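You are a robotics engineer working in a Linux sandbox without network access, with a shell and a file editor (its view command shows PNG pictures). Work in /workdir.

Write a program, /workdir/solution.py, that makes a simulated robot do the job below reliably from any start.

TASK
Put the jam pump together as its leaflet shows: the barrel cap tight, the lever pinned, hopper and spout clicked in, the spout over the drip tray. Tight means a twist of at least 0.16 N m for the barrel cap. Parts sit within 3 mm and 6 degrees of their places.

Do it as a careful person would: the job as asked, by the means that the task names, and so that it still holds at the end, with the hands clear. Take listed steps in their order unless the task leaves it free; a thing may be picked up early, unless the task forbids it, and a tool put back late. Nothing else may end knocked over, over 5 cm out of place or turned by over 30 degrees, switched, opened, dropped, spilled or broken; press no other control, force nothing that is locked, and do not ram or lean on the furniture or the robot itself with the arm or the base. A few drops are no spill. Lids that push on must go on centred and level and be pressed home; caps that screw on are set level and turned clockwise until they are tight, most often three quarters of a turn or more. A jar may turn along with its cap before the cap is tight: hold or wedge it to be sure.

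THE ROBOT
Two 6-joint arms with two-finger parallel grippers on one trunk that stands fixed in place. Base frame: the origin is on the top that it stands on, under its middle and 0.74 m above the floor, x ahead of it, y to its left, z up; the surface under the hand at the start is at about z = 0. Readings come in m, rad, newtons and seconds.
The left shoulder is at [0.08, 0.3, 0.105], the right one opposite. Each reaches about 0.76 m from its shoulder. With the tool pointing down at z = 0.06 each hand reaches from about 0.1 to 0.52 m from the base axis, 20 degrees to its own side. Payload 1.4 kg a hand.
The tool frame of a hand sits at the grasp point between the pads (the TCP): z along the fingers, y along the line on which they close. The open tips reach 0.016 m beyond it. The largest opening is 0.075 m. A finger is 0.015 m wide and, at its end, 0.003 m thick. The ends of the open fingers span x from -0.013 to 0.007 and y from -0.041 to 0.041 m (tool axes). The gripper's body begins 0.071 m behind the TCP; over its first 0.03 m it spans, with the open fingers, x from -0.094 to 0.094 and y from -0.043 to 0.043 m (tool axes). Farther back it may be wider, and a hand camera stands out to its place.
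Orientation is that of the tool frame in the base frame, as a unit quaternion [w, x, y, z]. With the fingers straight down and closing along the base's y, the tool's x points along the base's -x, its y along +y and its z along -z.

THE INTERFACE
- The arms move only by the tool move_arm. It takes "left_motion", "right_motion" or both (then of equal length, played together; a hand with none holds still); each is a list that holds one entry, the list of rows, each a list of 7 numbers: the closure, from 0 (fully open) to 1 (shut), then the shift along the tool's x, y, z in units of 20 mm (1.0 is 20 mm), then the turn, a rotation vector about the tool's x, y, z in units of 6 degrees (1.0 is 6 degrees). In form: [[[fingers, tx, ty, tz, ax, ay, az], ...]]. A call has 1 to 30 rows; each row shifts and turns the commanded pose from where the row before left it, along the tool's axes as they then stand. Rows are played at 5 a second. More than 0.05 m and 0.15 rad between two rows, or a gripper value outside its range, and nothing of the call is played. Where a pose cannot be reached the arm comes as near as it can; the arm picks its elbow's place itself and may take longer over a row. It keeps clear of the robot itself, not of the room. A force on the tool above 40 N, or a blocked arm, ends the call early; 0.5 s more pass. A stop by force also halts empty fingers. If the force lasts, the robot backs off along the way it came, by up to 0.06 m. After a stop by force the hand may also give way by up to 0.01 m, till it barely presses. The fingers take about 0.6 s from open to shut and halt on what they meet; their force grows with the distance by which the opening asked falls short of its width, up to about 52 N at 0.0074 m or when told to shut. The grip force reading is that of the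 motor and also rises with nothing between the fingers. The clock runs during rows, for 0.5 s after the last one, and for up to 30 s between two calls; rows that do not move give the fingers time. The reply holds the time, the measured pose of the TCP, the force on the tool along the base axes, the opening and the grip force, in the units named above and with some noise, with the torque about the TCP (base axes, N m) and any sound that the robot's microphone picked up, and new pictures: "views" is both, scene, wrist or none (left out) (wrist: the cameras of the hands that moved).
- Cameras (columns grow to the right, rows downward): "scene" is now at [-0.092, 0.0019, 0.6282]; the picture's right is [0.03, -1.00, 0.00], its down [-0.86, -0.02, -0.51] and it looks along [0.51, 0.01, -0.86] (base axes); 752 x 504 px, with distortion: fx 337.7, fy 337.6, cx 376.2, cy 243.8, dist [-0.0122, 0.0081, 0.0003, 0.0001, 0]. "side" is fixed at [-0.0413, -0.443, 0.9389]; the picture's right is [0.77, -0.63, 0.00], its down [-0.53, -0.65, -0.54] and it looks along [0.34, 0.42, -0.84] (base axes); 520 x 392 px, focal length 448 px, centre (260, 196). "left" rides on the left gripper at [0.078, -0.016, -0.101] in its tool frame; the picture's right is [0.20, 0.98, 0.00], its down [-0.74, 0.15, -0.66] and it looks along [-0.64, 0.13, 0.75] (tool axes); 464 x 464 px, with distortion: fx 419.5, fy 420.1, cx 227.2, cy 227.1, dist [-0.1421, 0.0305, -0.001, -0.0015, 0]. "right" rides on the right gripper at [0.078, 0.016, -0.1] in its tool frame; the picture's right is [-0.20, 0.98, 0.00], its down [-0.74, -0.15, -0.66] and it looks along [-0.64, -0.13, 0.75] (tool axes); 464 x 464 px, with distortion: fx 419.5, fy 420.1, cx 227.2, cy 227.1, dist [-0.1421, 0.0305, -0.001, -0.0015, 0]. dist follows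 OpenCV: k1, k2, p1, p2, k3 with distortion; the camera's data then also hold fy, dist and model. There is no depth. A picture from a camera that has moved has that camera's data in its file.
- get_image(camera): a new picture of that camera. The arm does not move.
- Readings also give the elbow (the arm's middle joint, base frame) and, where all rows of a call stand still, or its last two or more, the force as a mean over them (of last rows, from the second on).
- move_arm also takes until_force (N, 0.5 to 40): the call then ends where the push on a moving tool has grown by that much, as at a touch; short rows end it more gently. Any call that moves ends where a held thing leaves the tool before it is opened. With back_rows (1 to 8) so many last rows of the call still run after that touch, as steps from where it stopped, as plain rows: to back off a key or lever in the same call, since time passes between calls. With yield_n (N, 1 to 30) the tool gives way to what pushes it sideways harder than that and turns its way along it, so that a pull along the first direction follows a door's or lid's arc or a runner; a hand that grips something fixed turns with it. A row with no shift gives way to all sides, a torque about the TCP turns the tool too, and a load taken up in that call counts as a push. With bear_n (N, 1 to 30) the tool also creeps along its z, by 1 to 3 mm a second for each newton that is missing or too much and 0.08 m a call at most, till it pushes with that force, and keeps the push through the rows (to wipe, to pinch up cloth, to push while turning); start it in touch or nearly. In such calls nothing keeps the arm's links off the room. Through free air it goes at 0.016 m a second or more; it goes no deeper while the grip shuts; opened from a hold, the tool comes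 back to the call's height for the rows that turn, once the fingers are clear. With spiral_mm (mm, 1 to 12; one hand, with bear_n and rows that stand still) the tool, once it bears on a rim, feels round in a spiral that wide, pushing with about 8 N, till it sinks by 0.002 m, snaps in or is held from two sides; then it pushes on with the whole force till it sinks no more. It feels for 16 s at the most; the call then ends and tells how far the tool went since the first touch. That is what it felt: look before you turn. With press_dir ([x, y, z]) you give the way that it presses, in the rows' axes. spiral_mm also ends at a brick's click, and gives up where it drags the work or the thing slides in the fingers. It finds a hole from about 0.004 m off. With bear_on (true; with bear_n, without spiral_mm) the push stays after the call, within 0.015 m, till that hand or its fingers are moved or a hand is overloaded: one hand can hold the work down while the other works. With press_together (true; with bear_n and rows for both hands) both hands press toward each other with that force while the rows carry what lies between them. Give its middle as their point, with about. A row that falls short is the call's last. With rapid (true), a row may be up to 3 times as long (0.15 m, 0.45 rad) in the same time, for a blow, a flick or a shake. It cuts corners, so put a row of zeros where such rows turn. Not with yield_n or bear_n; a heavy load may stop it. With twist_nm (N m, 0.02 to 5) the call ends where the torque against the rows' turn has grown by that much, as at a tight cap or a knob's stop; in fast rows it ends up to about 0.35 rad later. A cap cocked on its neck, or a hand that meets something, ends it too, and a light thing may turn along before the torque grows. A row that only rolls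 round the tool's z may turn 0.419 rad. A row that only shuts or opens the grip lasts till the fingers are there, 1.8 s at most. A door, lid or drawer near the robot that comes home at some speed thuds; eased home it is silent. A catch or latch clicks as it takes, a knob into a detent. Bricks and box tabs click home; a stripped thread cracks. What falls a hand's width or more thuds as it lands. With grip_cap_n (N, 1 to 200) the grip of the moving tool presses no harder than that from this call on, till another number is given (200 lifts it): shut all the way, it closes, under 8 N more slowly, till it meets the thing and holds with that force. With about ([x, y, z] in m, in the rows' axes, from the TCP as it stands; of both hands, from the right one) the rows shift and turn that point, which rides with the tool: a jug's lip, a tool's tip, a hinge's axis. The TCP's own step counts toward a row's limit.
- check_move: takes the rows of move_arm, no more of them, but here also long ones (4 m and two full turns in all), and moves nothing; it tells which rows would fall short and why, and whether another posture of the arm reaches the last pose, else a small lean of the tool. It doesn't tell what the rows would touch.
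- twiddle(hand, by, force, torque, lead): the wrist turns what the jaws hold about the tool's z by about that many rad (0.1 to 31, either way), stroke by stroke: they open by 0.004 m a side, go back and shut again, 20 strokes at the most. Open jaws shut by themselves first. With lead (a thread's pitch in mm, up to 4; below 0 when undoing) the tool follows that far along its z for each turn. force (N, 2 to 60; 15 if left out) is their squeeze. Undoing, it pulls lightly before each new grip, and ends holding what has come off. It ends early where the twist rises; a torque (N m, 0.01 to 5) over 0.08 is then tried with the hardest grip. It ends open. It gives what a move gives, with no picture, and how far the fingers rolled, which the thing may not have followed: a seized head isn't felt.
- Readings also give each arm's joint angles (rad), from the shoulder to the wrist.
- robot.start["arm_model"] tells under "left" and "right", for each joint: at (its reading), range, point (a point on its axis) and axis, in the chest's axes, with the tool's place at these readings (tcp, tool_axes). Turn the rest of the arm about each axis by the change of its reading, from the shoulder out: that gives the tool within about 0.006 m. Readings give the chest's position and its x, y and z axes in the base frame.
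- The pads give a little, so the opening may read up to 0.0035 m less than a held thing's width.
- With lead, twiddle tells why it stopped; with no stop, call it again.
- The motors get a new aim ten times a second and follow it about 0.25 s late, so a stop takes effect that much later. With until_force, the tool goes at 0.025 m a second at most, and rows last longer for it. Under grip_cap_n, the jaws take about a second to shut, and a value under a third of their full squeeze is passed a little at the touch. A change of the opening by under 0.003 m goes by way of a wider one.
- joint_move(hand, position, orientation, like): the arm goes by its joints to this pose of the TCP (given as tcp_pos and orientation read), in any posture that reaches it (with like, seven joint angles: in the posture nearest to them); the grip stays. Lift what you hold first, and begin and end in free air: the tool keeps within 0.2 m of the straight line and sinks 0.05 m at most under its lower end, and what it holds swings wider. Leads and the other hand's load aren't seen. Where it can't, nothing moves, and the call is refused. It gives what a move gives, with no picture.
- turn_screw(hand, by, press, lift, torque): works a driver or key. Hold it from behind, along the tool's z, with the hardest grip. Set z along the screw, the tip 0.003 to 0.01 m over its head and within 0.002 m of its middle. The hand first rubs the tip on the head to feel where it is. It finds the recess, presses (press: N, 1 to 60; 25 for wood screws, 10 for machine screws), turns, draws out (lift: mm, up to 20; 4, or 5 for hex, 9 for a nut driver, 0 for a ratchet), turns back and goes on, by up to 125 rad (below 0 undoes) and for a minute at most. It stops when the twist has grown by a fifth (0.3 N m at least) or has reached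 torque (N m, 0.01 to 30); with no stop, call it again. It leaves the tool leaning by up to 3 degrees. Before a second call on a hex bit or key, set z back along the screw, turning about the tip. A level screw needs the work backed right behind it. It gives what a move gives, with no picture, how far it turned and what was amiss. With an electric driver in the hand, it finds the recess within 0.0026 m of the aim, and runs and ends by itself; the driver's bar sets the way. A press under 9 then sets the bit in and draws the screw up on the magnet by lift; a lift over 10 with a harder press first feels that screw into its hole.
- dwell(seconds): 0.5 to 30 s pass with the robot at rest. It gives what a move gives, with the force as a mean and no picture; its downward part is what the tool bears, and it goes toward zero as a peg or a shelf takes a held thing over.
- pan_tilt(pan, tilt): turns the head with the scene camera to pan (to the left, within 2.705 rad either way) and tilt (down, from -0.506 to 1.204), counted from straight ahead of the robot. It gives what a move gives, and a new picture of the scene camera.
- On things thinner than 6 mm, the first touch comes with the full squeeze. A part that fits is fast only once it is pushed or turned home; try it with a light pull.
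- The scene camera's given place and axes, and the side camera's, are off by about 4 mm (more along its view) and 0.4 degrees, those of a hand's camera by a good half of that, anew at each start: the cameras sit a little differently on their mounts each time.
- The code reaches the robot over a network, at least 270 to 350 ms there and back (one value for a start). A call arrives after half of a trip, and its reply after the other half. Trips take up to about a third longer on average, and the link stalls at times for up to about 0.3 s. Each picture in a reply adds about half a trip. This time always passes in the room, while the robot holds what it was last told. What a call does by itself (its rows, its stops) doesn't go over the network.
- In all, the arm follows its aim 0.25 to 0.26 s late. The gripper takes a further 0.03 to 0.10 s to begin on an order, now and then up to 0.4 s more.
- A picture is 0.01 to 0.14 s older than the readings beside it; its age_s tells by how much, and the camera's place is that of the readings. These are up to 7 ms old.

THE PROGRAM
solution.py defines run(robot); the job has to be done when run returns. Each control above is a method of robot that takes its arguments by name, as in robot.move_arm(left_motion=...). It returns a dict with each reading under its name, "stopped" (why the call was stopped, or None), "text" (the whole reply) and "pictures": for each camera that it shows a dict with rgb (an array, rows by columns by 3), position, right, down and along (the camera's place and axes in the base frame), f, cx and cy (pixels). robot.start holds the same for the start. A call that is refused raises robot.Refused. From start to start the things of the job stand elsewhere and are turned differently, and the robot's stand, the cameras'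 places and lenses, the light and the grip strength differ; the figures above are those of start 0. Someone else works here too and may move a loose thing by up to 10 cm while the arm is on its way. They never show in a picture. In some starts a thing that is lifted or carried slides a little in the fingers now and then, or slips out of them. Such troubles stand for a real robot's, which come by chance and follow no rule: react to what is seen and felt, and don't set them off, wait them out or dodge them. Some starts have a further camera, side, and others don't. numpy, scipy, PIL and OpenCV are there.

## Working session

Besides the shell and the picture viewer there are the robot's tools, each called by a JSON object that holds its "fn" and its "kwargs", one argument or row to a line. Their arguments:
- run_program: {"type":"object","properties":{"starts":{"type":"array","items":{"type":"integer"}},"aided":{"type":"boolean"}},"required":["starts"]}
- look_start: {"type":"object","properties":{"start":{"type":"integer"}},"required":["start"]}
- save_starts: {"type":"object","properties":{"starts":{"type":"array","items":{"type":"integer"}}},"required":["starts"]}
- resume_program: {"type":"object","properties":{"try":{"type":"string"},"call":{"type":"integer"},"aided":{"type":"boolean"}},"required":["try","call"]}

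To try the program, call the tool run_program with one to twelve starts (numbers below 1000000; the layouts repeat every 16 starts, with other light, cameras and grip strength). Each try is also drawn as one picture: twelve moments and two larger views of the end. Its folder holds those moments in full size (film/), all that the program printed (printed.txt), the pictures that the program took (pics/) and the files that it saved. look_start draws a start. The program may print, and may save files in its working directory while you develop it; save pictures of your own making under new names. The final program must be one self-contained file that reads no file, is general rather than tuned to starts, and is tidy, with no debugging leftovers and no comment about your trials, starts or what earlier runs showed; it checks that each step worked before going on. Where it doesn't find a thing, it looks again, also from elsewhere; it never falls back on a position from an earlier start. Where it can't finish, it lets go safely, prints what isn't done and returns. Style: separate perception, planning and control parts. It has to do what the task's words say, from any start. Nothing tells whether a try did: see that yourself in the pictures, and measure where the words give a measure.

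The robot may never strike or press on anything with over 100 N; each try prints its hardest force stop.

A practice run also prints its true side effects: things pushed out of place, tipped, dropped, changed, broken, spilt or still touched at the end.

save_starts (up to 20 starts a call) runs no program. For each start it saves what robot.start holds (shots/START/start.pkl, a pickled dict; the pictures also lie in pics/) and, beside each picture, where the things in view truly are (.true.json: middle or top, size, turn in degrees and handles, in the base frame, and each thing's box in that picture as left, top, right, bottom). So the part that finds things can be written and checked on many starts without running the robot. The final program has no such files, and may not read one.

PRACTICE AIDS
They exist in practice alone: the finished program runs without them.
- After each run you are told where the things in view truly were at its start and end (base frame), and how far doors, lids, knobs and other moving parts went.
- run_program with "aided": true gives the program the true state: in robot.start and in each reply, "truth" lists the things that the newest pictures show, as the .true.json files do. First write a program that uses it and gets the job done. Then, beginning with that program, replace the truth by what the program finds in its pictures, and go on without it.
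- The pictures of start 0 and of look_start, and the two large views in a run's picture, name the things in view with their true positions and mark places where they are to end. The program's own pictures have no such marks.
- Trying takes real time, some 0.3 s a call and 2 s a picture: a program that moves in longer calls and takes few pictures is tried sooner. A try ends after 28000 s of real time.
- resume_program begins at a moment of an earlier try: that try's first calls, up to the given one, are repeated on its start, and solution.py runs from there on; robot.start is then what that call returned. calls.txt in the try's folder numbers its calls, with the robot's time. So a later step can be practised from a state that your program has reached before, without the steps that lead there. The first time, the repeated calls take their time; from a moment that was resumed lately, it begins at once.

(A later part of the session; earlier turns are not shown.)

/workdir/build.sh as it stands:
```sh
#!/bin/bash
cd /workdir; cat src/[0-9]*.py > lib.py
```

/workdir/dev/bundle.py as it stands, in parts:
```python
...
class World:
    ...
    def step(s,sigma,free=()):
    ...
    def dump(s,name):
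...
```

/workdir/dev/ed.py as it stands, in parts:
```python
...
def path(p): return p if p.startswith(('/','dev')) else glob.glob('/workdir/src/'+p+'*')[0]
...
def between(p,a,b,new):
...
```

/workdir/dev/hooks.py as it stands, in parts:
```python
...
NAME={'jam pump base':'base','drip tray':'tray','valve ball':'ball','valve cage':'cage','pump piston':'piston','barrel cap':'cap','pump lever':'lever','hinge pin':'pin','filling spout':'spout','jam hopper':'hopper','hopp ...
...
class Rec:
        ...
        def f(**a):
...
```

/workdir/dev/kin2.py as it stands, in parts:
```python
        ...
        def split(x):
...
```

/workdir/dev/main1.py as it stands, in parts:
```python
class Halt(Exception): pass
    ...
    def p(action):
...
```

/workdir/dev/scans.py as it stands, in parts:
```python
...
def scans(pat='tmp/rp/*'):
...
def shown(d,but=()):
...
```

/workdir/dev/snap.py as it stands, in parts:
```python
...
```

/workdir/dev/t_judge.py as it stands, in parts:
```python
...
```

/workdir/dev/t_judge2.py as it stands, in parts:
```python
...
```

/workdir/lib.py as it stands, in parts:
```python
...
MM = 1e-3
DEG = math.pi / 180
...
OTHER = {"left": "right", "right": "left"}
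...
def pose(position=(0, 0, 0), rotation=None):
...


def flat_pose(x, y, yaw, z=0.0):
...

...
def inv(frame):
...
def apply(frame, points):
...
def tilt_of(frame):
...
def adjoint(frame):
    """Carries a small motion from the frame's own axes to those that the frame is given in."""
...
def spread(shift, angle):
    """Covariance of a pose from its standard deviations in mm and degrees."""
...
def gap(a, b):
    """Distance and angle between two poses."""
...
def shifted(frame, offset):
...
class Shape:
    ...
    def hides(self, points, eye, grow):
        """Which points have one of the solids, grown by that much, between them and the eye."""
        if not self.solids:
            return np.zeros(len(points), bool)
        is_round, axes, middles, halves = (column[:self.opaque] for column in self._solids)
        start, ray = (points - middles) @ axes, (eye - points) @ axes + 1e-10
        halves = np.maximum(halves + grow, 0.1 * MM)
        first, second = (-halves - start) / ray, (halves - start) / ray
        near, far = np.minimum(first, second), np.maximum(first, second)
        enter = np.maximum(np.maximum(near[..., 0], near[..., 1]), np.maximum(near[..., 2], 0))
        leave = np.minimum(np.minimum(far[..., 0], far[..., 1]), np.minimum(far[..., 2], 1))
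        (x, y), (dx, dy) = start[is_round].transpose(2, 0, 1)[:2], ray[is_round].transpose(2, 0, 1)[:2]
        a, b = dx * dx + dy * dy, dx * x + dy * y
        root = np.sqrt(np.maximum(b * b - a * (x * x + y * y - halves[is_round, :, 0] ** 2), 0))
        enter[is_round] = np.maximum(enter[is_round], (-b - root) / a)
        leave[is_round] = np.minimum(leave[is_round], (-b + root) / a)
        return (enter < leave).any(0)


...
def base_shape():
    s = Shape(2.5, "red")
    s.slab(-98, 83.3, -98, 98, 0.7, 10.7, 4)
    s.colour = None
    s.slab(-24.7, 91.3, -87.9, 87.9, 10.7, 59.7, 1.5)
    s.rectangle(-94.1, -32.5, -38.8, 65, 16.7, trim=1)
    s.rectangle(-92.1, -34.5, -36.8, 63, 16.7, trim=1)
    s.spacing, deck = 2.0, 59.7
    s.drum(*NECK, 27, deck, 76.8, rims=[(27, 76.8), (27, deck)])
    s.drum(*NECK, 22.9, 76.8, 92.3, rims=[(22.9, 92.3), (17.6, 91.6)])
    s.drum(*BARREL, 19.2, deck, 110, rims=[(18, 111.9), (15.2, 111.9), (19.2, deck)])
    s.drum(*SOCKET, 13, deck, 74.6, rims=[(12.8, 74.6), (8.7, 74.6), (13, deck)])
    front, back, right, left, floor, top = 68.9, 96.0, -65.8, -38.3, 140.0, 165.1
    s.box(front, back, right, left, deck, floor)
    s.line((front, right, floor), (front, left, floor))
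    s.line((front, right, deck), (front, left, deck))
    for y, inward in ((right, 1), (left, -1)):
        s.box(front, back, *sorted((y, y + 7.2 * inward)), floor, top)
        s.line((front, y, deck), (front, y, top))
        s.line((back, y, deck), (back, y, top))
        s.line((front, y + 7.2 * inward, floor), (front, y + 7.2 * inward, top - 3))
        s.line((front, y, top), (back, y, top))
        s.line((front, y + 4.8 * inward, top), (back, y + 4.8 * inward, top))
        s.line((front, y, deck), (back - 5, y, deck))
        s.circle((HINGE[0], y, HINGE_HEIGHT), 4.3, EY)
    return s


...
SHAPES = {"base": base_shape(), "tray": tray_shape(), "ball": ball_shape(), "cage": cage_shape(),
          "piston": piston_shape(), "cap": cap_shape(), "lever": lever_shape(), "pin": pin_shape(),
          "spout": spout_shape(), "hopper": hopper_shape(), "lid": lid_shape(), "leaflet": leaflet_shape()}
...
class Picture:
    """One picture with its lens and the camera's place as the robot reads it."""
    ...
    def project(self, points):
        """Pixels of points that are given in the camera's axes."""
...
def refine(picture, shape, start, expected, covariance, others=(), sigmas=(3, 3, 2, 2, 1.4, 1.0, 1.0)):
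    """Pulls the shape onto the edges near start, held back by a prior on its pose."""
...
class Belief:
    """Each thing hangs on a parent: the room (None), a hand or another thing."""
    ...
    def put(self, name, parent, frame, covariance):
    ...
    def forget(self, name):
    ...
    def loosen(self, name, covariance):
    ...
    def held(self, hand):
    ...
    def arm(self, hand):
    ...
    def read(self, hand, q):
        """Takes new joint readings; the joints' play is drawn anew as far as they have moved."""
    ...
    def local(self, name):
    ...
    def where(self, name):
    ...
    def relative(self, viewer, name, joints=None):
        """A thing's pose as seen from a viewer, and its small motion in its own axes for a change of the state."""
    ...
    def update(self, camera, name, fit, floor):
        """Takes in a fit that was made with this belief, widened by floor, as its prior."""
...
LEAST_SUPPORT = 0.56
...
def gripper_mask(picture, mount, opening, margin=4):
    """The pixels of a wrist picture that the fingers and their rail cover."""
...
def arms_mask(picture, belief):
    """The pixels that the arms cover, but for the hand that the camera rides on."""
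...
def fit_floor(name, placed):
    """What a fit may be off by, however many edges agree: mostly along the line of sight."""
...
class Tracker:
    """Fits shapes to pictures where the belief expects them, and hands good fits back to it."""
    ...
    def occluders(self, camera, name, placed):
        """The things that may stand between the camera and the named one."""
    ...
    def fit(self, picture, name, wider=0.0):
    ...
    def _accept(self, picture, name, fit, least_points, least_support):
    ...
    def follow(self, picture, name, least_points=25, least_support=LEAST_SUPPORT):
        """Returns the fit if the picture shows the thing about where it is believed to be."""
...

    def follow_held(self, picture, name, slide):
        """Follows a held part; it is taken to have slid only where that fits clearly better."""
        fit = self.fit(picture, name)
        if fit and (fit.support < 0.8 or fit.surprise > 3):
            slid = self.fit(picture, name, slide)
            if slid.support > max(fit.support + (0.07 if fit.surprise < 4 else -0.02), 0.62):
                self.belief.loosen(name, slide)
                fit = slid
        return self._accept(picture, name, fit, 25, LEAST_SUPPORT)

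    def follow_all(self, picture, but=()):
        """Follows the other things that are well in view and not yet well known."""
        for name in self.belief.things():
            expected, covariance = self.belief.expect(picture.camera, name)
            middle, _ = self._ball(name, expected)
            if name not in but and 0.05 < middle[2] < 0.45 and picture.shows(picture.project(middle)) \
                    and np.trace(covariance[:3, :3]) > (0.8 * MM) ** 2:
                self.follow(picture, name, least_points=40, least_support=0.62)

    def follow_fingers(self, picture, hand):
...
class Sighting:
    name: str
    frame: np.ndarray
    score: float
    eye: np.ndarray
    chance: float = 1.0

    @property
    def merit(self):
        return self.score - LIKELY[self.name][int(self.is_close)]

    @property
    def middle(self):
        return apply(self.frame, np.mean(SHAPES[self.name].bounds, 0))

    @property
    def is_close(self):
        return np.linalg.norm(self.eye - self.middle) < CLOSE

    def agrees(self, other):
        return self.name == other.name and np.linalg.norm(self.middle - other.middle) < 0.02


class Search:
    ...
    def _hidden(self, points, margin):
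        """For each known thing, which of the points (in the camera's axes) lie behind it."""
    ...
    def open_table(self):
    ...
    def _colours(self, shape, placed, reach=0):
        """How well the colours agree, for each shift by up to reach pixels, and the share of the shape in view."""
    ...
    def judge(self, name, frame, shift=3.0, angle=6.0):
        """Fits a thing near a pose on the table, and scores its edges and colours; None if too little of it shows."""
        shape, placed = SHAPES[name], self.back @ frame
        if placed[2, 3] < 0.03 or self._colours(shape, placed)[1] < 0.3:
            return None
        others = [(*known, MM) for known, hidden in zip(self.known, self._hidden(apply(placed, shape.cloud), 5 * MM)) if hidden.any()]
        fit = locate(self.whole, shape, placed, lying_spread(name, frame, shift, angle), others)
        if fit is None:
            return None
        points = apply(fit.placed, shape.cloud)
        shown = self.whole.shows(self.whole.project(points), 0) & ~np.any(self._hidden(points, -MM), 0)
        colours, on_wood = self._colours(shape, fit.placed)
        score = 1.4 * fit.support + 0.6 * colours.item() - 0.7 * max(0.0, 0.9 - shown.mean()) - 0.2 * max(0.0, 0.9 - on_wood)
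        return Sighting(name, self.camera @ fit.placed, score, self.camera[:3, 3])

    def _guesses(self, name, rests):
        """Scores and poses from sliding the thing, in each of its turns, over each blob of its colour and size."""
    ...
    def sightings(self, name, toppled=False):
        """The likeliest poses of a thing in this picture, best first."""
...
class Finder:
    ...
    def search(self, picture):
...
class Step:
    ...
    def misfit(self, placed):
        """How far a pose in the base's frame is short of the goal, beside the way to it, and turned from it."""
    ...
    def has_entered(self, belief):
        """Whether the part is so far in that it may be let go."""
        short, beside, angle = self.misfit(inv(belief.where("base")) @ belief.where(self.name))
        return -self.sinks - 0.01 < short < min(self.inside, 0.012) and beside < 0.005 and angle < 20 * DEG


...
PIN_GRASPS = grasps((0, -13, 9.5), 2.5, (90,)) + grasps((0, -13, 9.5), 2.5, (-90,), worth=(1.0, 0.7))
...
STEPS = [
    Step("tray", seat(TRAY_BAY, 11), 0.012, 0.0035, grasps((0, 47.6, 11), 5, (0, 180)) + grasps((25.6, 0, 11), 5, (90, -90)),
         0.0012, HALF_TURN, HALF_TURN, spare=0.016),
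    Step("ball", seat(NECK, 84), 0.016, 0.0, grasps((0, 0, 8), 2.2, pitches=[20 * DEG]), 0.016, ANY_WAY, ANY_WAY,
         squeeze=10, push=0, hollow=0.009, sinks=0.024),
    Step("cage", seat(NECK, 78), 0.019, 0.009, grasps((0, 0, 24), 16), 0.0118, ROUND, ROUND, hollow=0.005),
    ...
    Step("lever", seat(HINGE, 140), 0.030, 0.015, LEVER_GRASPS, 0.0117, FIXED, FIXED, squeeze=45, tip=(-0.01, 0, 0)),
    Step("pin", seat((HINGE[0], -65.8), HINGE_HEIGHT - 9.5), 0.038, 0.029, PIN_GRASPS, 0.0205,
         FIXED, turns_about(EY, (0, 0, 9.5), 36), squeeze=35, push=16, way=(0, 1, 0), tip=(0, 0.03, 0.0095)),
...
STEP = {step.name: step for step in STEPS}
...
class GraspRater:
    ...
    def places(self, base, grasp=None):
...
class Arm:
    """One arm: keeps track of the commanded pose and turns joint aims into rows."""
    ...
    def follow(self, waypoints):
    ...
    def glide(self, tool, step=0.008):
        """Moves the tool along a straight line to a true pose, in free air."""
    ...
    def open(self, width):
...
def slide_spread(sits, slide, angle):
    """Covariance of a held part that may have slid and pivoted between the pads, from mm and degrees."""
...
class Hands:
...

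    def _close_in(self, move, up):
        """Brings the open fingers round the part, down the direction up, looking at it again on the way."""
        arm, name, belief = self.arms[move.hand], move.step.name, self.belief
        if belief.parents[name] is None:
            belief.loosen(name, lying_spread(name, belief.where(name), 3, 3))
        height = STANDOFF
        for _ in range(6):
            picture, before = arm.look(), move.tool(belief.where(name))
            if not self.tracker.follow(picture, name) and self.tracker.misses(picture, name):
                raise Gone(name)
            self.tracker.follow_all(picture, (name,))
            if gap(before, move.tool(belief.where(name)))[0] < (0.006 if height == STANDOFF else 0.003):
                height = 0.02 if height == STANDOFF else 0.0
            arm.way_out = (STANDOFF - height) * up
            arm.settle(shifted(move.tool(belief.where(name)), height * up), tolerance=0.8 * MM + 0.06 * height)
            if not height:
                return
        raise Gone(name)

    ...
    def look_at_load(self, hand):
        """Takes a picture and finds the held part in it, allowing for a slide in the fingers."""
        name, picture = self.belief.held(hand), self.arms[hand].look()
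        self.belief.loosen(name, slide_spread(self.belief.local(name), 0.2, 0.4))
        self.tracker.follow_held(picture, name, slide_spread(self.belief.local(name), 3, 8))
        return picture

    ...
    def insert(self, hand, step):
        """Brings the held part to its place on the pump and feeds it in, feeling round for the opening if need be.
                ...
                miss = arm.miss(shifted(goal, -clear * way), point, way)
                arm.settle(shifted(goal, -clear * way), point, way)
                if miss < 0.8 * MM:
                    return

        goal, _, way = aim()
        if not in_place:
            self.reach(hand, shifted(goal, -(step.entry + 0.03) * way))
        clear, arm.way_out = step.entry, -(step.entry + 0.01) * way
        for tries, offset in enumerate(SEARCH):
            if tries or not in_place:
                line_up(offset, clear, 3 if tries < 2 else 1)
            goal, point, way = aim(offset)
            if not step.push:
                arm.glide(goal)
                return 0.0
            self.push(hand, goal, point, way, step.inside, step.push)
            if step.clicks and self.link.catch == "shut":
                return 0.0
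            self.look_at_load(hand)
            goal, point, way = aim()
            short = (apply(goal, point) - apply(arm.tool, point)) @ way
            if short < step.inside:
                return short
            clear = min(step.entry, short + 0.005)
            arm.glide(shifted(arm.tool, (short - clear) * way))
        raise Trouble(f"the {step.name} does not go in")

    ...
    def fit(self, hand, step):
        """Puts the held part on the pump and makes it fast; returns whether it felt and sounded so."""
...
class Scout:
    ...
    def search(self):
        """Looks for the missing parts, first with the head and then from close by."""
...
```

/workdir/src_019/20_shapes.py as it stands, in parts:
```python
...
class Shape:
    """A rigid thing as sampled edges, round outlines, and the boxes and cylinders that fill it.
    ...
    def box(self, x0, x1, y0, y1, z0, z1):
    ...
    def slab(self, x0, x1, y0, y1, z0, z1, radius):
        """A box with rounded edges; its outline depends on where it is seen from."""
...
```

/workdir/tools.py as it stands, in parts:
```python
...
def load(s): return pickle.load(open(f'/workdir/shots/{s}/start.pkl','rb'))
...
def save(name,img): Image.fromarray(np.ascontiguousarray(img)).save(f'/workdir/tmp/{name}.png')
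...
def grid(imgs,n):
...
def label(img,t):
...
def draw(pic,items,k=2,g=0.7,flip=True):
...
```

```bash
cd /workdir; export OMP_NUM_THREADS=1; time (python dev/t_judge.py 0 'runs/019_*' & python dev/t_judge.py 1 'runs/019_*'; wait); python dev/t_judge2.py
```

```text
lid far T0:  med 0.00 | F0: 
lid close T0:  med 0.00 | F1: -56(55:61)
hopper far T0:  med 0.00 | F3: -46(48:633) -78(59:64) -89(48:41)
hopper close T3: 19(52:42) 28(62:645) 38(62:690) med 0.28 | F18: -19(48:655) -21(59:274) -31(55:61) -34(48:653)
lever far T1: 10(62:50) med 0.11 | F7: -28(57:277) -42(48:495) -45(62:288) -53(48:635)
lever close T2: 19(62:52) 20(52:45) med 0.20 | F13: 3(48:688) -1(52:45) -32(59:172) -39(48:556)
tray far T2: -37(59:55) -35(59:163) med -0.37 | F13: -24(48:635) -32(59:174) -37(62:658) -57(48:540)
tray close T6: -82(59:69) -51(59:226) -29(59:280) 1(59:284) 24(59:292) 25(52:61) med -0.14 | F49: -4(48:683) -7(59:108) -10(48:653) -11(59:77)
cap far T0:  med 0.00 | F2: -53(48:633) -66(55:46)
cap close T1: 54(57:277) med 0.55 | F9: 7(48:492) -5(59:270) -14(59:274) -36(57:277)
piston far T0:  med 0.00 | F4: -51(48:508) -61(59:278) -68(59:169) -135(55:55)
piston close T1: 18(49:183) med 0.18 | F26: 0(49:183) -17(48:730) -17(48:708) -20(59:226)
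spout far T0:  med 0.00 | F21: -26(59:163) -37(62:661) -40(48:635) -45(48:708)
spout close T21: -35(48:484) -21(55:61) 3(53:54) 13(48:543) 14(48:609) 14(49:40) med 0.23 | F59: 35(55:63) 16(48:41) 14(48:694) -1(59:102)
pin far T0:  med 0.00 | F0: 
pin close T1: 12(52:621) med 0.13 | F6: -9(52:621) -11(59:121) -22(48:45) -32(59:169)
cage far T0:  med 0.00 | F0: 
cage close T3: -1(62:148) 58(55:61) 66(57:49) med 0.59 | F0: 
ball far T0:  med 0.00 | F0: 
ball close T2: 41(48:45) 55(59:64) med 0.49 | F6: 27(59:160) 6(48:648) -9(52:42) -13(59:77)
real	2m13.193s
user	4m18.219s
sys	0m0.898s
```

```bash
cd /workdir; ls runs/019_start59/scan_* | head -5 | xargs -n1 basename; cat > tmp/v.py <<'E'
from dev.scans import *
for d in scans('runs/019_start59'):
    if 'scene' in d['cam']:
        S=search(d); print(d['n'],d['missing'],[(round(s.merit,2),s.is_close) for s in S.sightings('lid')],S.open_table.mean(),d['things'].keys()); break
E
python -c "import sys; sys.path.insert(0,'/workdir'); exec(open('/workdir/tmp/v.py').read())"
```

```text
scan_008.pkl
scan_009.pkl
scan_010.pkl
scan_048.pkl
scan_051.pkl
8 ['lid', 'hopper', 'lever', 'tray', 'cap', 'piston', 'spout', 'pin', 'cage', 'ball'] [] 0.21298758865248227 dict_keys(['base', 'leaflet'])
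```

```bash
cd /workdir; cat > tmp/v.py <<'E'
from dev.scans import *
for d in scans('runs/019_start59'):
    if 'scene' in d['cam']:
        S=search(d); g=S._guesses('lid',[pose()]); print(len(g)); fr=g[0][1]; pl=S.back@fr
        print(S._colours(SHAPES['lid'],pl),[h.mean() for h in S._hidden(apply(pl,SHAPES['lid'].cloud),5*MM)],d['camera'][:3,3]); break
E
python -c "import sys; sys.path.insert(0,'/workdir'); exec(open('/workdir/tmp/v.py').read())"
```

```text
3
(array([[1.]]), np.float64(1.0)) [np.float64(1.0), np.float64(0.0), np.float64(0.0), np.float64(0.0)] [-0.1 -0.   0.6]
```

```bash
cd /workdir; python - <<'E'
import sys; sys.path.insert(0,'/workdir')
from dev.ed import *
sub('20_','return (enter < leave).any(0)','return ((enter < leave) & (leave < 1)).any(0)')
E
./build.sh; export OMP_NUM_THREADS=1; time (python dev/t_judge.py 0 'runs/019_*' & python dev/t_judge.py 1 'runs/019_*'; wait); python dev/t_judge2.py
```

```text
lid far T8: 50(55:8) 52(57:8) 55(49:8) med 0.57 | F8: -40(49:8) -47(48:8) -48(52:8) -53(59:8)
lid close T0:  med 0.00 | F1: -56(55:61)
hopper far T12: 19(48:8) 28(52:8) 28(55:8) med 0.32 | F24: 1(48:673) 0(62:686) -2(48:8) -3(59:263)
hopper close T3: 19(52:42) 28(62:645) 38(62:690) med 0.28 | F18: -19(48:655) -21(59:274) -31(55:61) -34(48:653)
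lever far T8: -5(52:8) 10(62:50) 26(53:8) med 0.30 | F24: -3(53:8) -9(52:8) -13(52:57) -18(57:8)
lever close T2: 19(62:52) 20(52:45) med 0.20 | F13: 3(48:688) -1(52:45) -32(59:172) -39(48:556)
tray far T15: -57(59:98) -37(59:55) -35(59:163) med 0.27 | F38: 6(53:8) -5(59:208) -6(59:97) -6(49:8)
tray close T6: -82(59:69) -51(59:226) -29(59:280) 1(59:284) 24(59:292) 25(52:61) med -0.14 | F49: -4(48:683) -7(59:108) -10(48:653) -11(59:77)
cap far T9: 53(62:8) 55(49:8) 56(57:8) med 0.58 | F18: 36(57:272) 11(59:209) 1(59:153) -13(49:179)
cap close T1: 54(57:277) med 0.55 | F9: 7(48:492) -5(59:270) -14(59:274) -36(57:277)
piston far T9: 29(62:8) 30(59:8) 30(57:8) med 0.34 | F21: 4(52:617) 3(48:726) 0(48:626) -4(48:725)
piston close T1: 18(49:183) med 0.18 | F26: 0(49:183) -17(48:730) -17(48:708) -20(59:226)
spout far T21: -11(52:10) -8(52:8) -2(48:526) med 0.07 | F52: 11(49:179) 7(48:725) 4(48:626) 3(48:673)
spout close T21: -35(48:484) -21(55:61) 3(53:54) 13(48:543) 14(48:609) 14(49:40) med 0.23 | F59: 35(55:63) 16(48:41) 14(48:694) -1(59:102)
pin far T9: 22(53:8) 30(52:617) 30(57:8) med 0.35 | F9: 10(62:8) 5(49:8) 5(55:8) 2(52:617)
pin close T1: 12(52:621) med 0.13 | F6: -9(52:621) -11(59:121) -22(48:45) -32(59:169)
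cage far T8: 2(57:8) 20(62:141) 34(62:8) med 0.44 | F9: -24(52:8) -31(59:8) -40(55:8) -41(62:141)
cage close T3: -1(62:148) 58(55:61) 66(57:49) med 0.59 | F0: 
ball far T7: 25(48:8) 27(55:8) 31(57:8) med 0.32 | F9: -32(59:8) -38(52:8) -45(52:617) -55(48:8)
ball close T2: 41(48:45) 55(59:64) med 0.49 | F6: 27(59:160) 6(48:648) -9(52:42) -13(59:77)
real	3m26.631s
user	6m19.208s
sys	0m1.640s
```

```bash
cd /workdir
cat > tmp/v.py <<'E'
from dev.scans import *
R=[r for k in(0,1) for r in pickle.load(open(f'/workdir/tmp/judge_{k}.pkl','rb'))]
want=[('55:63','spout'),('48:41','spout'),('48:694','spout'),('49:179','spout'),('57:272','cap'),('59:209','cap'),('48:492','cap'),('59:160','ball'),('48:648','ball'),('62:8','pin')]
ims={}
for d in scans('runs/019_*'):
    for tag,name in want:
        if d['tag']==tag:
            r=[r for r in R if r[0]==tag and r[1]==name and not r[2]][0]; p=d['p']; P=inv(d['camera'])@r[5]
            H=40 if 'scene' in d['cam'] else 90; c=np.clip(p.project(apply(P,np.mean(SHAPES[name].bounds,0))).astype(int),H,(p.width-H,p.height-H))
            im=draw(p,[(SHAPES[name],P,(),(0,255,0))],k=1,flip=False) if H>50 else p.rgb
            ims[tag,name]=label(cv2.resize(np.ascontiguousarray(im[c[1]-H:c[1]+H,c[0]-H:c[0]+H]),(200,200)),tag+name)
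            print(tag,name,'missing',d['missing'][:4],(r[5][:3,3]*1000).round(),d['truth'].get(name,{}).get('centre'))
save('a',grid([ims[w] for w in want if w in ims],5))
E
python -c "import sys; sys.path.insert(0,'/workdir'); exec(open('/workdir/tmp/v.py').read())"
```

```text
48:41 spout missing ['spout', 'ball'] [138. 227.  -0.] [0.123, 0.206, 0.021]
48:492 cap missing ['spout'] [391. 533.  25.] [0.38, -0.048, 0.108]
48:648 ball missing ['spout'] [467. -81.  -0.] [0.419, 0.06, 0.068]
48:694 spout missing ['spout'] [122. 215.  11.] [0.105, 0.185, 0.008]
49:179 spout missing ['piston'] [ 397. -121.   -0.] [0.289, 0.268, 0.021]
55:63 spout missing ['spout'] [492. 200.  -0.] [0.494, 0.225, 0.021]
57:272 cap missing ['cap'] [ 415. -129.   25.] [0.422, -0.129, 0.009]
59:160 ball missing ['tray'] [436. -84.   0.] [0.486, -0.005, 0.008]
59:209 cap missing ['tray'] [349. 205.  24.] [0.349, -0.393, 0.009]
62:8 pin missing ['lid', 'hopper', 'lever', 'tray'] [ 335. -237.   -0.] [0.331, -0.217, 0.01]
```

View /workdir/tmp/a.png

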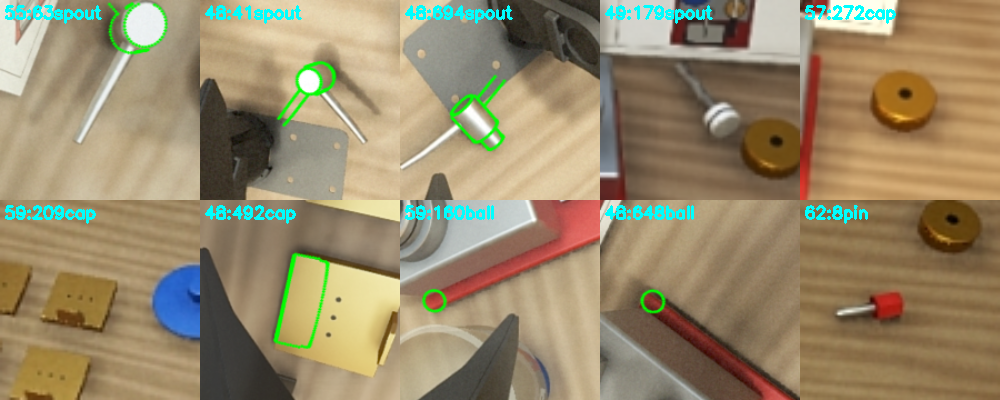

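```bash
cd /workdir; cat > tmp/v.py <<'E'
from dev.scans import *
ims=[]
alt=Shape(2.5); alt.slab(-98,98,-98,98,0.7,10.7,4); alt.box(-24.7, 91.3, -87.9, 87.9, 10.7, 59.7)
for pat,n in (('59',160),('48',648)):
  for d in scans('runs/019_start'+pat):
    if d['n']==n:
        p=d['p']; P=inv(d['camera'])@d['things']['base']; H=110
        c=np.clip(p.project(apply(P,(.09,-.09 if pat=='48' else .09,.01))).astype(int),H,464-H)
        for sh in (SHAPES['base'],alt):
            im=draw(p,[(sh,P,(),(0,255,0))],k=2,flip=False); ims.append(cv2.resize(np.ascontiguousarray(im[2*(c[1]-H):2*(c[1]+H),2*(c[0]-H):2*(c[0]+H)]),(280,280)))
save('a',grid(ims,4))
E
python -c "import sys; sys.path.insert(0,'/workdir'); exec(open('/workdir/tmp/v.py').read())"; sed -n '/def slab/,/def [a-z]*(self/p' src/20_shapes.py; python dev/t_judge2.py | grep spout; python - <<'E'
import pickle
R=[r for k in(0,1) for r in pickle.load(open(f'/workdir/tmp/judge_{k}.pkl','rb'))]
print([(r[0],r[2],round(r[4],2)) for r in R if r[1]=='spout' and r[0] in('55:63','48:41','48:694')])
E
```

```text
    def slab(self, x0, x1, y0, y1, z0, z1, radius):
        """A box with rounded edges; its outline depends on where it is seen from."""
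        r = radius
        self.box(x0 + r, x1 - r, y0 + r, y1 - r, z0, z1)
        self.box(x0, x1, y0 + r, y1 - r, z0 + r, z1 - r)
        self.box(x0 + r, x1 - r, y0, y1, z0 + r, z1 - r)
        corners = [(x0 + r, y0 + r), (x1 - r, y0 + r), (x1 - r, y1 - r), (x0 + r, y1 - r)]
        for k in range(4):
            self.limb((*corners[k - 1], z1 - r), (*corners[k], z1 - r), r)
            self.limb((*corners[k], z0 + r), (*corners[k], z1 - r), r)

    def rounded_rectangle(self, a, b, radius, z):
        for k, (x, y) in enumerate(((1, 1), (-1, 1), (-1, -1), (1, -1))):
            self.circle((x * (a - radius), y * (b - radius), z), radius, arc=(k * math.pi / 2, (k + 1) * math.pi / 2))
        for sign in (-1, 1):
            self.line((sign * a, radius - b, z), (sign * a, b - radius, z))
            self.line((radius - a, sign * b, z), (a - radius, sign * b, z))

    def drum(self, x, y, radius, z0, z1, rims=()):
spout far T21: -11(52:10) -8(52:8) -2(48:526) med 0.07 | F52: 11(49:179) 7(48:725) 4(48:626) 3(48:673)
spout close T21: -35(48:484) -21(55:61) 3(53:54) 13(48:543) 14(48:609) 14(49:40) med 0.23 | F59: 35(55:63) 16(48:41) 14(48:694) -1(59:102)
[('48:41', True, np.float64(0.46)), ('48:41', False, np.float64(0.16)), ('48:694', True, np.float64(0.19)), ('48:694', False, np.float64(0.14)), ('55:63', True, np.float64(0.54)), ('55:63', False, np.float64(0.35))]
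```

View /workdir/tmp/a.png

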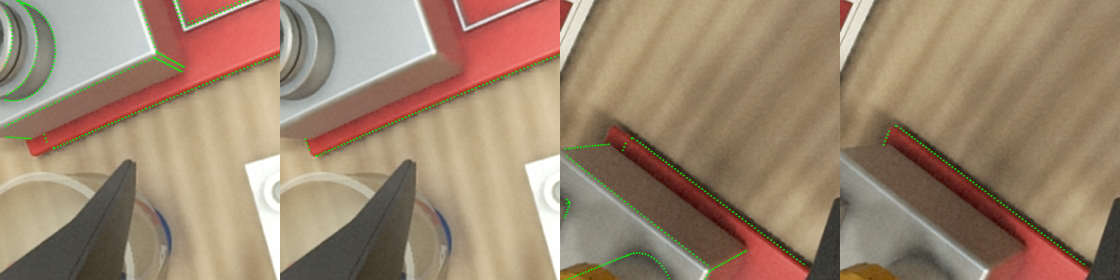

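```bash
cd /workdir; python - <<'E'
import sys; sys.path.insert(0,'/workdir')
from dev.ed import *
sub('22_','s.slab(-98, 83.3, -98, 98','s.slab(-98, 98, -98, 98')
sub('36_','- 0.7 * max(0.0, 0.9 - shown.mean()) - 0.2','- max(0.0, 0.92 - shown.mean()) - 0.2')
E
./build.sh; cat > dev/snaps.py <<'E'
"snaps(run) -> (call, hand, stack, belief, picture, truth so far)"
from dev.scans import *
def snaps(run):
    R={n:r for n,k,a,r in read(run)}; f=open(f'/workdir/runs/{run}/snaps.pkl','rb'); T={}; seen=-1
    while True:
        try: n,h,stack,v=pickle.load(f)
        except EOFError: return
        for m in range(seen+1,n+1):
            for t in R.get(m,{}).get('truth') or []: T[NAME.get(t['name'],t['name'])]=t
        seen=n; b=Belief.__new__(Belief); vars(b).update(v)
        class L:
            def __call__(s,n=n,h=h,b=b):
                p=Picture(R[n]['pictures'][h],h+' camera'); p.blocked=gripper_mask(p,b.local(p.camera),b.openings[h]); return p
        yield n,h,stack,b,L(),dict(T)
def middle(name,F):
    lo,hi=SHAPES[name].bounds; return apply(F,(-.0255,0,.0205) if name=='spout' else (lo+hi)/2)
def runs(pat): return [r.split('/')[-1] for r in sorted(glob.glob('/workdir/runs/'+pat))]
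np.set_printoptions(linewidth=200,suppress=True,precision=1)
E
cat > dev/t_held.py <<'E'
from dev.snaps import *
out=[]
for run in runs(sys.argv[2])[int(sys.argv[1])::2]:
    for n,h,stack,b,pic,T in snaps(run):
        name=b.held(h)
        if 'look_at_load' not in stack or not name: continue
        p=pic(); tr=Tracker(b); b.loosen(name,slide_spread(b.local(name),.2,.4)); cam=b.where(p.camera)
        f0=tr.fit(p,name); f1=tr.fit(p,name,slide_spread(b.local(name),3,8))
        if not f0 or not f1: continue
        shift=(middle('base',b.where('base'))-T['base']['centre'])*(1,1,0)
        e=lambda f:(np.linalg.norm(middle(name,cam@f.placed)-shift-T[name]['centre'])*1000,tilt_of(cam@f.placed)/DEG-T[name]['tilt'] if name!='pin' else 0)
        e0,e1=e(f0),e(f1); d,a=gap(f0.placed,f1.placed)
        near=np.linalg.norm(b.where(name)[:3,3]-apply(b.where('base'),STEP[name].goal[:3,3]))<STEP[name].entry*.8
        out.append((run[-2:],n,name,near,d*1000,a/DEG,f0.support,f0.count,f0.surprise,e0,f1.support,f1.count,f1.surprise,e1))
pickle.dump(out,open('/workdir/tmp/held_%s.pkl'%sys.argv[1],'wb'))
E
export OMP_NUM_THREADS=1; time (python -m dev.t_held 0 '019_*' & python -m dev.t_held 1 '019_*'; wait); python - <<'E'
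import pickle
R=[r for k in(0,1) for r in pickle.load(open(f'/workdir/tmp/held_{k}.pkl','rb'))]; print(len(R))
for r in sorted(R,key=lambda r:r[6]):
    if (r[4]>2.5 or r[5]>4) and r[10]>max(r[6]+.03,.6): print('%s %3d %-6s %s d%4.1f a%4.1f | s%.2f n%3d u%.1f e%4.1f/%3.0f | s%.2f n%3d u%.1f e%4.1f/%3.0f'%(r[0],r[1],r[2],'IN' if r[3] else '  ',*r[4:9],*r[9],*r[10:13],*r[13]),'REAL' if r[13][0]+abs(r[13][1])/2<r[9][0]+abs(r[9][1])/2-1 else 'false' if r[13][0]+abs(r[13][1])/2>r[9][0]+abs(r[9][1])/2+1 else '')
E
```

```text
429
55 628 lid       d11.1 a 0.9 | s0.24 n249 u1.3 e10.9/  1 | s0.86 n280 u3.7 e 0.5/  0 REAL
49 536 spout     d 0.5 a 5.3 | s0.45 n127 u2.2 e 3.9/  1 | s0.73 n126 u2.8 e 3.6/  1 
62 251 cage   IN d15.4 a11.3 | s0.45 n104 u5.0 e 8.4/ -0 | s0.78 n108 u3.2 e11.3/  7 false
55 183 piston    d15.9 a 4.6 | s0.46 n260 u2.6 e15.2/  0 | s0.78 n185 u5.9 e 1.3/  3 REAL
62 610 spout     d 1.9 a 6.5 | s0.49 n137 u1.7 e 2.8/ -1 | s0.69 n136 u2.6 e 1.1/ -1 REAL
62 713 hopper    d 4.3 a 3.9 | s0.50 n232 u3.4 e 3.0/ -2 | s0.60 n237 u1.5 e 0.5/  1 REAL
49 175 piston    d11.5 a 9.3 | s0.50 n236 u1.2 e15.6/  1 | s0.63 n139 u2.6 e 9.2/ 10 REAL
62 716 hopper    d 4.2 a 3.7 | s0.51 n231 u2.9 e 2.4/ -2 | s0.60 n237 u1.5 e 0.8/  2 REAL
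59 412 piston    d 6.5 a 3.1 | s0.53 n218 u3.4 e 9.5/  1 | s0.69 n158 u3.1 e 3.9/  4 REAL
55 197 piston    d13.8 a10.3 | s0.54 n125 u2.2 e10.6/ -9 | s0.80 n 92 u2.9 e 2.5/  1 REAL
62 732 hopper    d 3.1 a 1.5 | s0.54 n231 u0.5 e 2.9/ -1 | s0.61 n238 u1.4 e 2.1/ -1 
59 812 spout     d 0.3 a 7.2 | s0.57 n142 u1.4 e 2.3/ -0 | s0.71 n105 u2.9 e 2.9/ -0 
52 408 lever     d 7.0 a 5.2 | s0.57 n 61 u5.3 e 0.7/ -1 | s0.63 n 73 u1.7 e 2.7/  4 false
49 160 cage   IN d 1.5 a 4.1 | s0.59 n  9 u0.8 e 1.1/  1 | s0.97 n  9 u0.7 e 1.2/  4 false
52  89 tray   IN d 2.5 a 3.5 | s0.61 n166 u3.7 e 5.6/ -4 | s0.83 n162 u0.9 e 3.6/ -0 REAL
57 176 cage   IN d 8.5 a14.4 | s0.63 n  9 u1.1 e 1.4/  0 | s0.88 n 32 u2.4 e 4.7/ 14 false
55 209 piston    d14.6 a10.7 | s0.64 n 93 u2.4 e 6.2/ -8 | s0.81 n 86 u1.8 e 1.6/ -1 REAL
62 614 spout     d 0.9 a 4.2 | s0.71 n136 u0.8 e 1.9/ -3 | s0.77 n137 u1.2 e 1.6/  1 REAL
62 246 cage   IN d 2.6 a 4.8 | s0.71 n 33 u1.6 e 5.9/  9 | s0.81 n 69 u1.4 e 8.6/  4 
62 224 cage   IN d 8.9 a14.0 | s0.72 n  8 u1.9 e 1.2/ -0 | s0.88 n 27 u2.6 e 5.7/ 12 false
49 197 piston    d 2.2 a22.2 | s0.72 n132 u3.0 e 0.4/  1 | s0.77 n130 u4.2 e14.5/ 23 false
52 194 cage   IN d 2.1 a 4.7 | s0.74 n  9 u0.4 e 2.2/  0 | s0.96 n  9 u0.7 e 2.4/  5 false
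53 435 pin       d 3.5 a 5.6 | s0.76 n103 u0.6 e 3.3/  0 | s0.79 n 93 u1.3 e 2.6/  0 
62 612 spout     d 1.5 a 4.2 | s0.76 n136 u0.9 e 2.1/ -3 | s0.80 n138 u1.2 e 2.2/  1 
59 683 lever     d 2.7 a 1.7 | s0.76 n112 u1.7 e 3.2/ -1 | s0.82 n107 u1.6 e 2.9/  0 
48 447 pin    IN d 2.3 a 5.8 | s0.77 n 52 u1.5 e 1.4/  0 | s0.86 n 59 u1.7 e 2.6/  0 false
53 350 lever     d 4.9 a 4.5 | s0.77 n 94 u2.0 e 1.7/ -2 | s0.83 n 98 u2.1 e 1.3/  1 
52 492 pin       d 6.8 a18.6 | s0.80 n 64 u0.6 e 2.0/  0 | s0.93 n 41 u2.8 e 9.4/  0 false
52 524 pin       d 4.0 a 8.0 | s0.82 n 41 u0.3 e 8.7/  0 | s0.86 n 43 u1.2 e 7.2/  0 REAL
52 547 pin       d 4.6 a 8.0 | s0.82 n 42 u0.4 e10.2/  0 | s0.89 n 43 u1.3 e 9.4/  0 
59 451 piston IN d 3.3 a 1.5 | s0.83 n 39 u0.6 e 2.8/  0 | s0.92 n 41 u0.7 e 2.4/  1 
52 538 pin    IN d 4.0 a 8.0 | s0.84 n 42 u1.3 e10.7/  0 | s0.89 n 43 u1.3 e 9.1/  0 REAL
52 543 pin       d 2.9 a 7.6 | s0.85 n 42 u0.6 e10.6/  0 | s0.90 n 42 u1.1 e 8.2/  0 REAL
52 576 pin       d 3.6 a 7.7 | s0.87 n 42 u1.4 e11.5/  0 | s0.91 n 44 u1.3 e 9.8/  0 REAL
52 567 pin    IN d 3.8 a 7.8 | s0.88 n 42 u1.5 e10.9/  0 | s0.91 n 43 u1.3 e 9.5/  0 REAL
52 240 piston IN d 2.6 a 1.8 | s0.88 n 24 u0.3 e 1.3/  1 | s0.92 n 25 u0.3 e 2.0/  1 false
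57 259 piston IN d 2.9 a 1.7 | s0.89 n 14 u0.2 e 1.1/  0 | s0.96 n 15 u0.3 e 1.5/  2 false
real	1m40.907s
user	3m1.879s
sys	0m2.541s
```

```bash
cd /workdir; cat > tmp/e.py <<'E'
import sys; sys.path.insert(0,'/workdir')
from dev.ed import *
between('34_','    def follow_held','    def follow_all','''    def follow_held(self, picture, name, slide):
        """Follows a held part; it is taken to have slid only where the picture speaks against its staying put."""
        fit = self.fit(picture, name)
        if fit and fit.count >= 30 and (fit.support < 0.68 or fit.surprise > 3):
            slid = self.fit(picture, name, slide)
            if slid.support > max(fit.support + (0.07 if fit.surprise < 4 else -0.02), 0.58):
                self.belief.loosen(name, slide)
                fit = slid
        return self._accept(picture, name, fit, 25, LEAST_SUPPORT)

    def fits_along(self, picture, name, places, covariance):
        """One fit for each of the places, given in the base's frame, at which a part may sit on the pump."""
        base, fits = self.belief.relative(picture.camera, "base")[0], []
        others = self.occluders(picture.camera, name, base @ places[0])
        for placed in base @ places:
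            fits.append(refine(picture, SHAPES[name], placed, placed, covariance + fit_floor(name, placed), others))
        return fits

''')
sub('60_','slide_spread(self.belief.local(name), 3, 8))','slide_spread(self.belief.local(name), 4.5, 9))')
sub('60_','''            if short < step.inside:
                return short
            clear = min(step.entry, short + 0.005)
            arm.glide(shifted(arm.tool, (short - clear) * way))
''','''            if short < step.entered:
                return short
            jams += short < step.inside
            clear = step.entry if short < step.inside else min(step.entry, short + 0.005)
            arm.glide(shifted(arm.tool, (short - clear) * way))
            if jams > 3:
                break
''')
sub('60_','''        clear, arm.way_out = step.entry, -(step.entry + 0.01) * way''','''        clear, jams, arm.way_out = step.entry, 0, -(step.entry + 0.01) * way''')
sub('42_','''    @property
    def home(self):''','''    @property
    def entered(self):
        """How far before the goal it may be let go."""
        return min(self.inside, 0.012)

    @property
    def home(self):''')
sub('42_','short < min(self.inside, 0.012) and','short < self.entered and')
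sub('42_','0.038, 0.029, PIN_GRASPS','0.038, 0.028, PIN_GRASPS')
E
python tmp/e.py; ./build.sh; cat > dev/t_insp.py <<'E'
from dev.snaps import *
out=[]; order=[s.name for s in STEPS]
def truepose_of(t): 
    name=t['name']; yaw=t['yaw']*DEG+np.pi/2
    return flat_pose(*t['centre'][:2],yaw)
for run in runs(sys.argv[2])[int(sys.argv[1])::2]:
    for n,h,stack,b,pic,T in snaps(run):
        if 'base' not in b.parents or b.held(h) or b.held(OTHER[h]) or '_close_in' in stack: continue
        p=pic(); p.blocked|=arms_mask(p,b); tr=Tracker(b)
        if not tr.follow(p,'base',least_points=80): continue
        B=truepose_of(T['base']); cam=b.relative(p.camera,'base')[0]
        offs={s.name:(apply(inv(B),T[s.name]['centre'])-middle(s.name,s.home))*1000 for s in STEPS if s.name in T}
        placed=[k for k,s in enumerate(order) if s in offs and np.linalg.norm(offs[s])<25]; top=max(placed,default=-1)
        for k,st in enumerate(STEPS):
            name=st.name
            if name=='ball' or name not in offs or (k>top+1 and name not in('tray','spout','piston','cage')) or (k<top and name in('cage','piston','cap','hopper')): continue
            keep=(b.parents.get(name,'x'),b.nominal.get(name),b.mean.copy(),b.covariance.copy())
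            there=np.linalg.norm(offs[name])<25
            home=st.home if not there or name!='pin' else min(st.goal@st.goal_turns,key=lambda f:gap(f,inv(b.where('base'))@b.where(name))[1])
            b.put(name,'base',home,spread(1,1)); way=np.array(st.way,float)
            shorts=np.arange(-6,19,3)*MM; places=np.array([shifted(home,-s*way) for s in shorts])
            about=adjoint(pose(st.tip))@np.r_[0,0,0,way]*4*DEG; along=np.r_[way,0,0,0]*1.2*MM
            cov=adjoint(pose(st.tip))@spread(0.7,1.2)@adjoint(pose(st.tip)).T+np.outer(about,about)+np.outer(along,along)
            fits=tr.fits_along(p,name,places,cov)
            if fits[2].count>=15:
                dist=np.linalg.norm(apply(cam@home,np.mean(SHAPES[name].bounds,0)))
                out.append((run[-2:],n,name,'inspect' in stack,offs[name],dist,[(f.support,f.count,*st.misfit(inv(cam)@f.placed)) for f in fits]))
            b.mean,b.covariance=keep[2],keep[3]
            if keep[0]=='x': b.forget(name); b.slots.pop(name) if len(b.mean)<=b.slots[name].start else 0
            else: b.parents[name],b.nominal[name]=keep[:2]
pickle.dump(out,open('/workdir/tmp/insp_%s.pkl'%sys.argv[1],'wb'))
E
export OMP_NUM_THREADS=1; time (python -m dev.t_insp 0 '019_*' & python -m dev.t_insp 1 '019_*'; wait); cat > dev/t_insp2.py <<'E'
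import pickle,numpy as np
np.set_printoptions(linewidth=200,suppress=True,precision=0)
R=[r for k in(0,1) for r in pickle.load(open(f'/workdir/tmp/insp_{k}.pkl','rb'))]; print(len(R))
for name in 'tray cage piston cap lever pin spout hopper lid'.split():
    rows=[r for r in R if r[2]==name and r[5]<.36]
    pres=[r for r in rows if np.linalg.norm(r[4])<3]; ab=[r for r in rows if np.linalg.norm(r[4])>25]
    q=lambda v:np.percentile(np.array(v)*100,[0,5,25,50,95,100]) if len(v) else ''
    print(name,'present',len(pres),q([r[6][2][0] for r in pres]),'| absent',len(ab),'home',q([r[6][2][0] for r in ab])[3:],'best',q([max(f[0] for f in r[6][2:]) for r in ab])[3:])
E
python dev/t_insp2.py
```

```text
841
tray present 64 [57. 61. 71. 77. 90. 93.] | absent 113 home [52. 71. 78.] best [54. 73. 78.]
cage present 18 [70. 71. 79. 81. 85. 86.] | absent 101 home [33. 52. 62.] best [60. 70. 77.]
piston present 11 [60. 61. 71. 84. 89. 92.] | absent 100 home [34. 50. 65.] best [37. 60. 67.]
cap present 8 [70. 71. 74. 76. 83. 85.] | absent 11 home [20. 32. 32.] best [29. 44. 49.]
lever present 50 [26. 50. 81. 86. 92. 97.] | absent 8 home [24. 33. 33.] best [35. 37. 37.]
pin present 31 [30. 42. 52. 69. 89. 91.] | absent 16 home [39. 83. 83.] best [47. 86. 87.]
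spout present 17 [48. 55. 72. 74. 80. 83.] | absent 190 home [29. 43. 62.] best [34. 52. 77.]
hopper present 5 [59. 60. 61. 62. 65. 65.] | absent 17 home [36. 59. 94.] best [39. 59. 94.]
lid present 3 [80. 80. 80. 80. 83. 83.] | absent 5 home [31. 36. 37.] best [33. 36. 37.]
real	2m25.601s
user	3m50.126s
sys	0m3.206s
```

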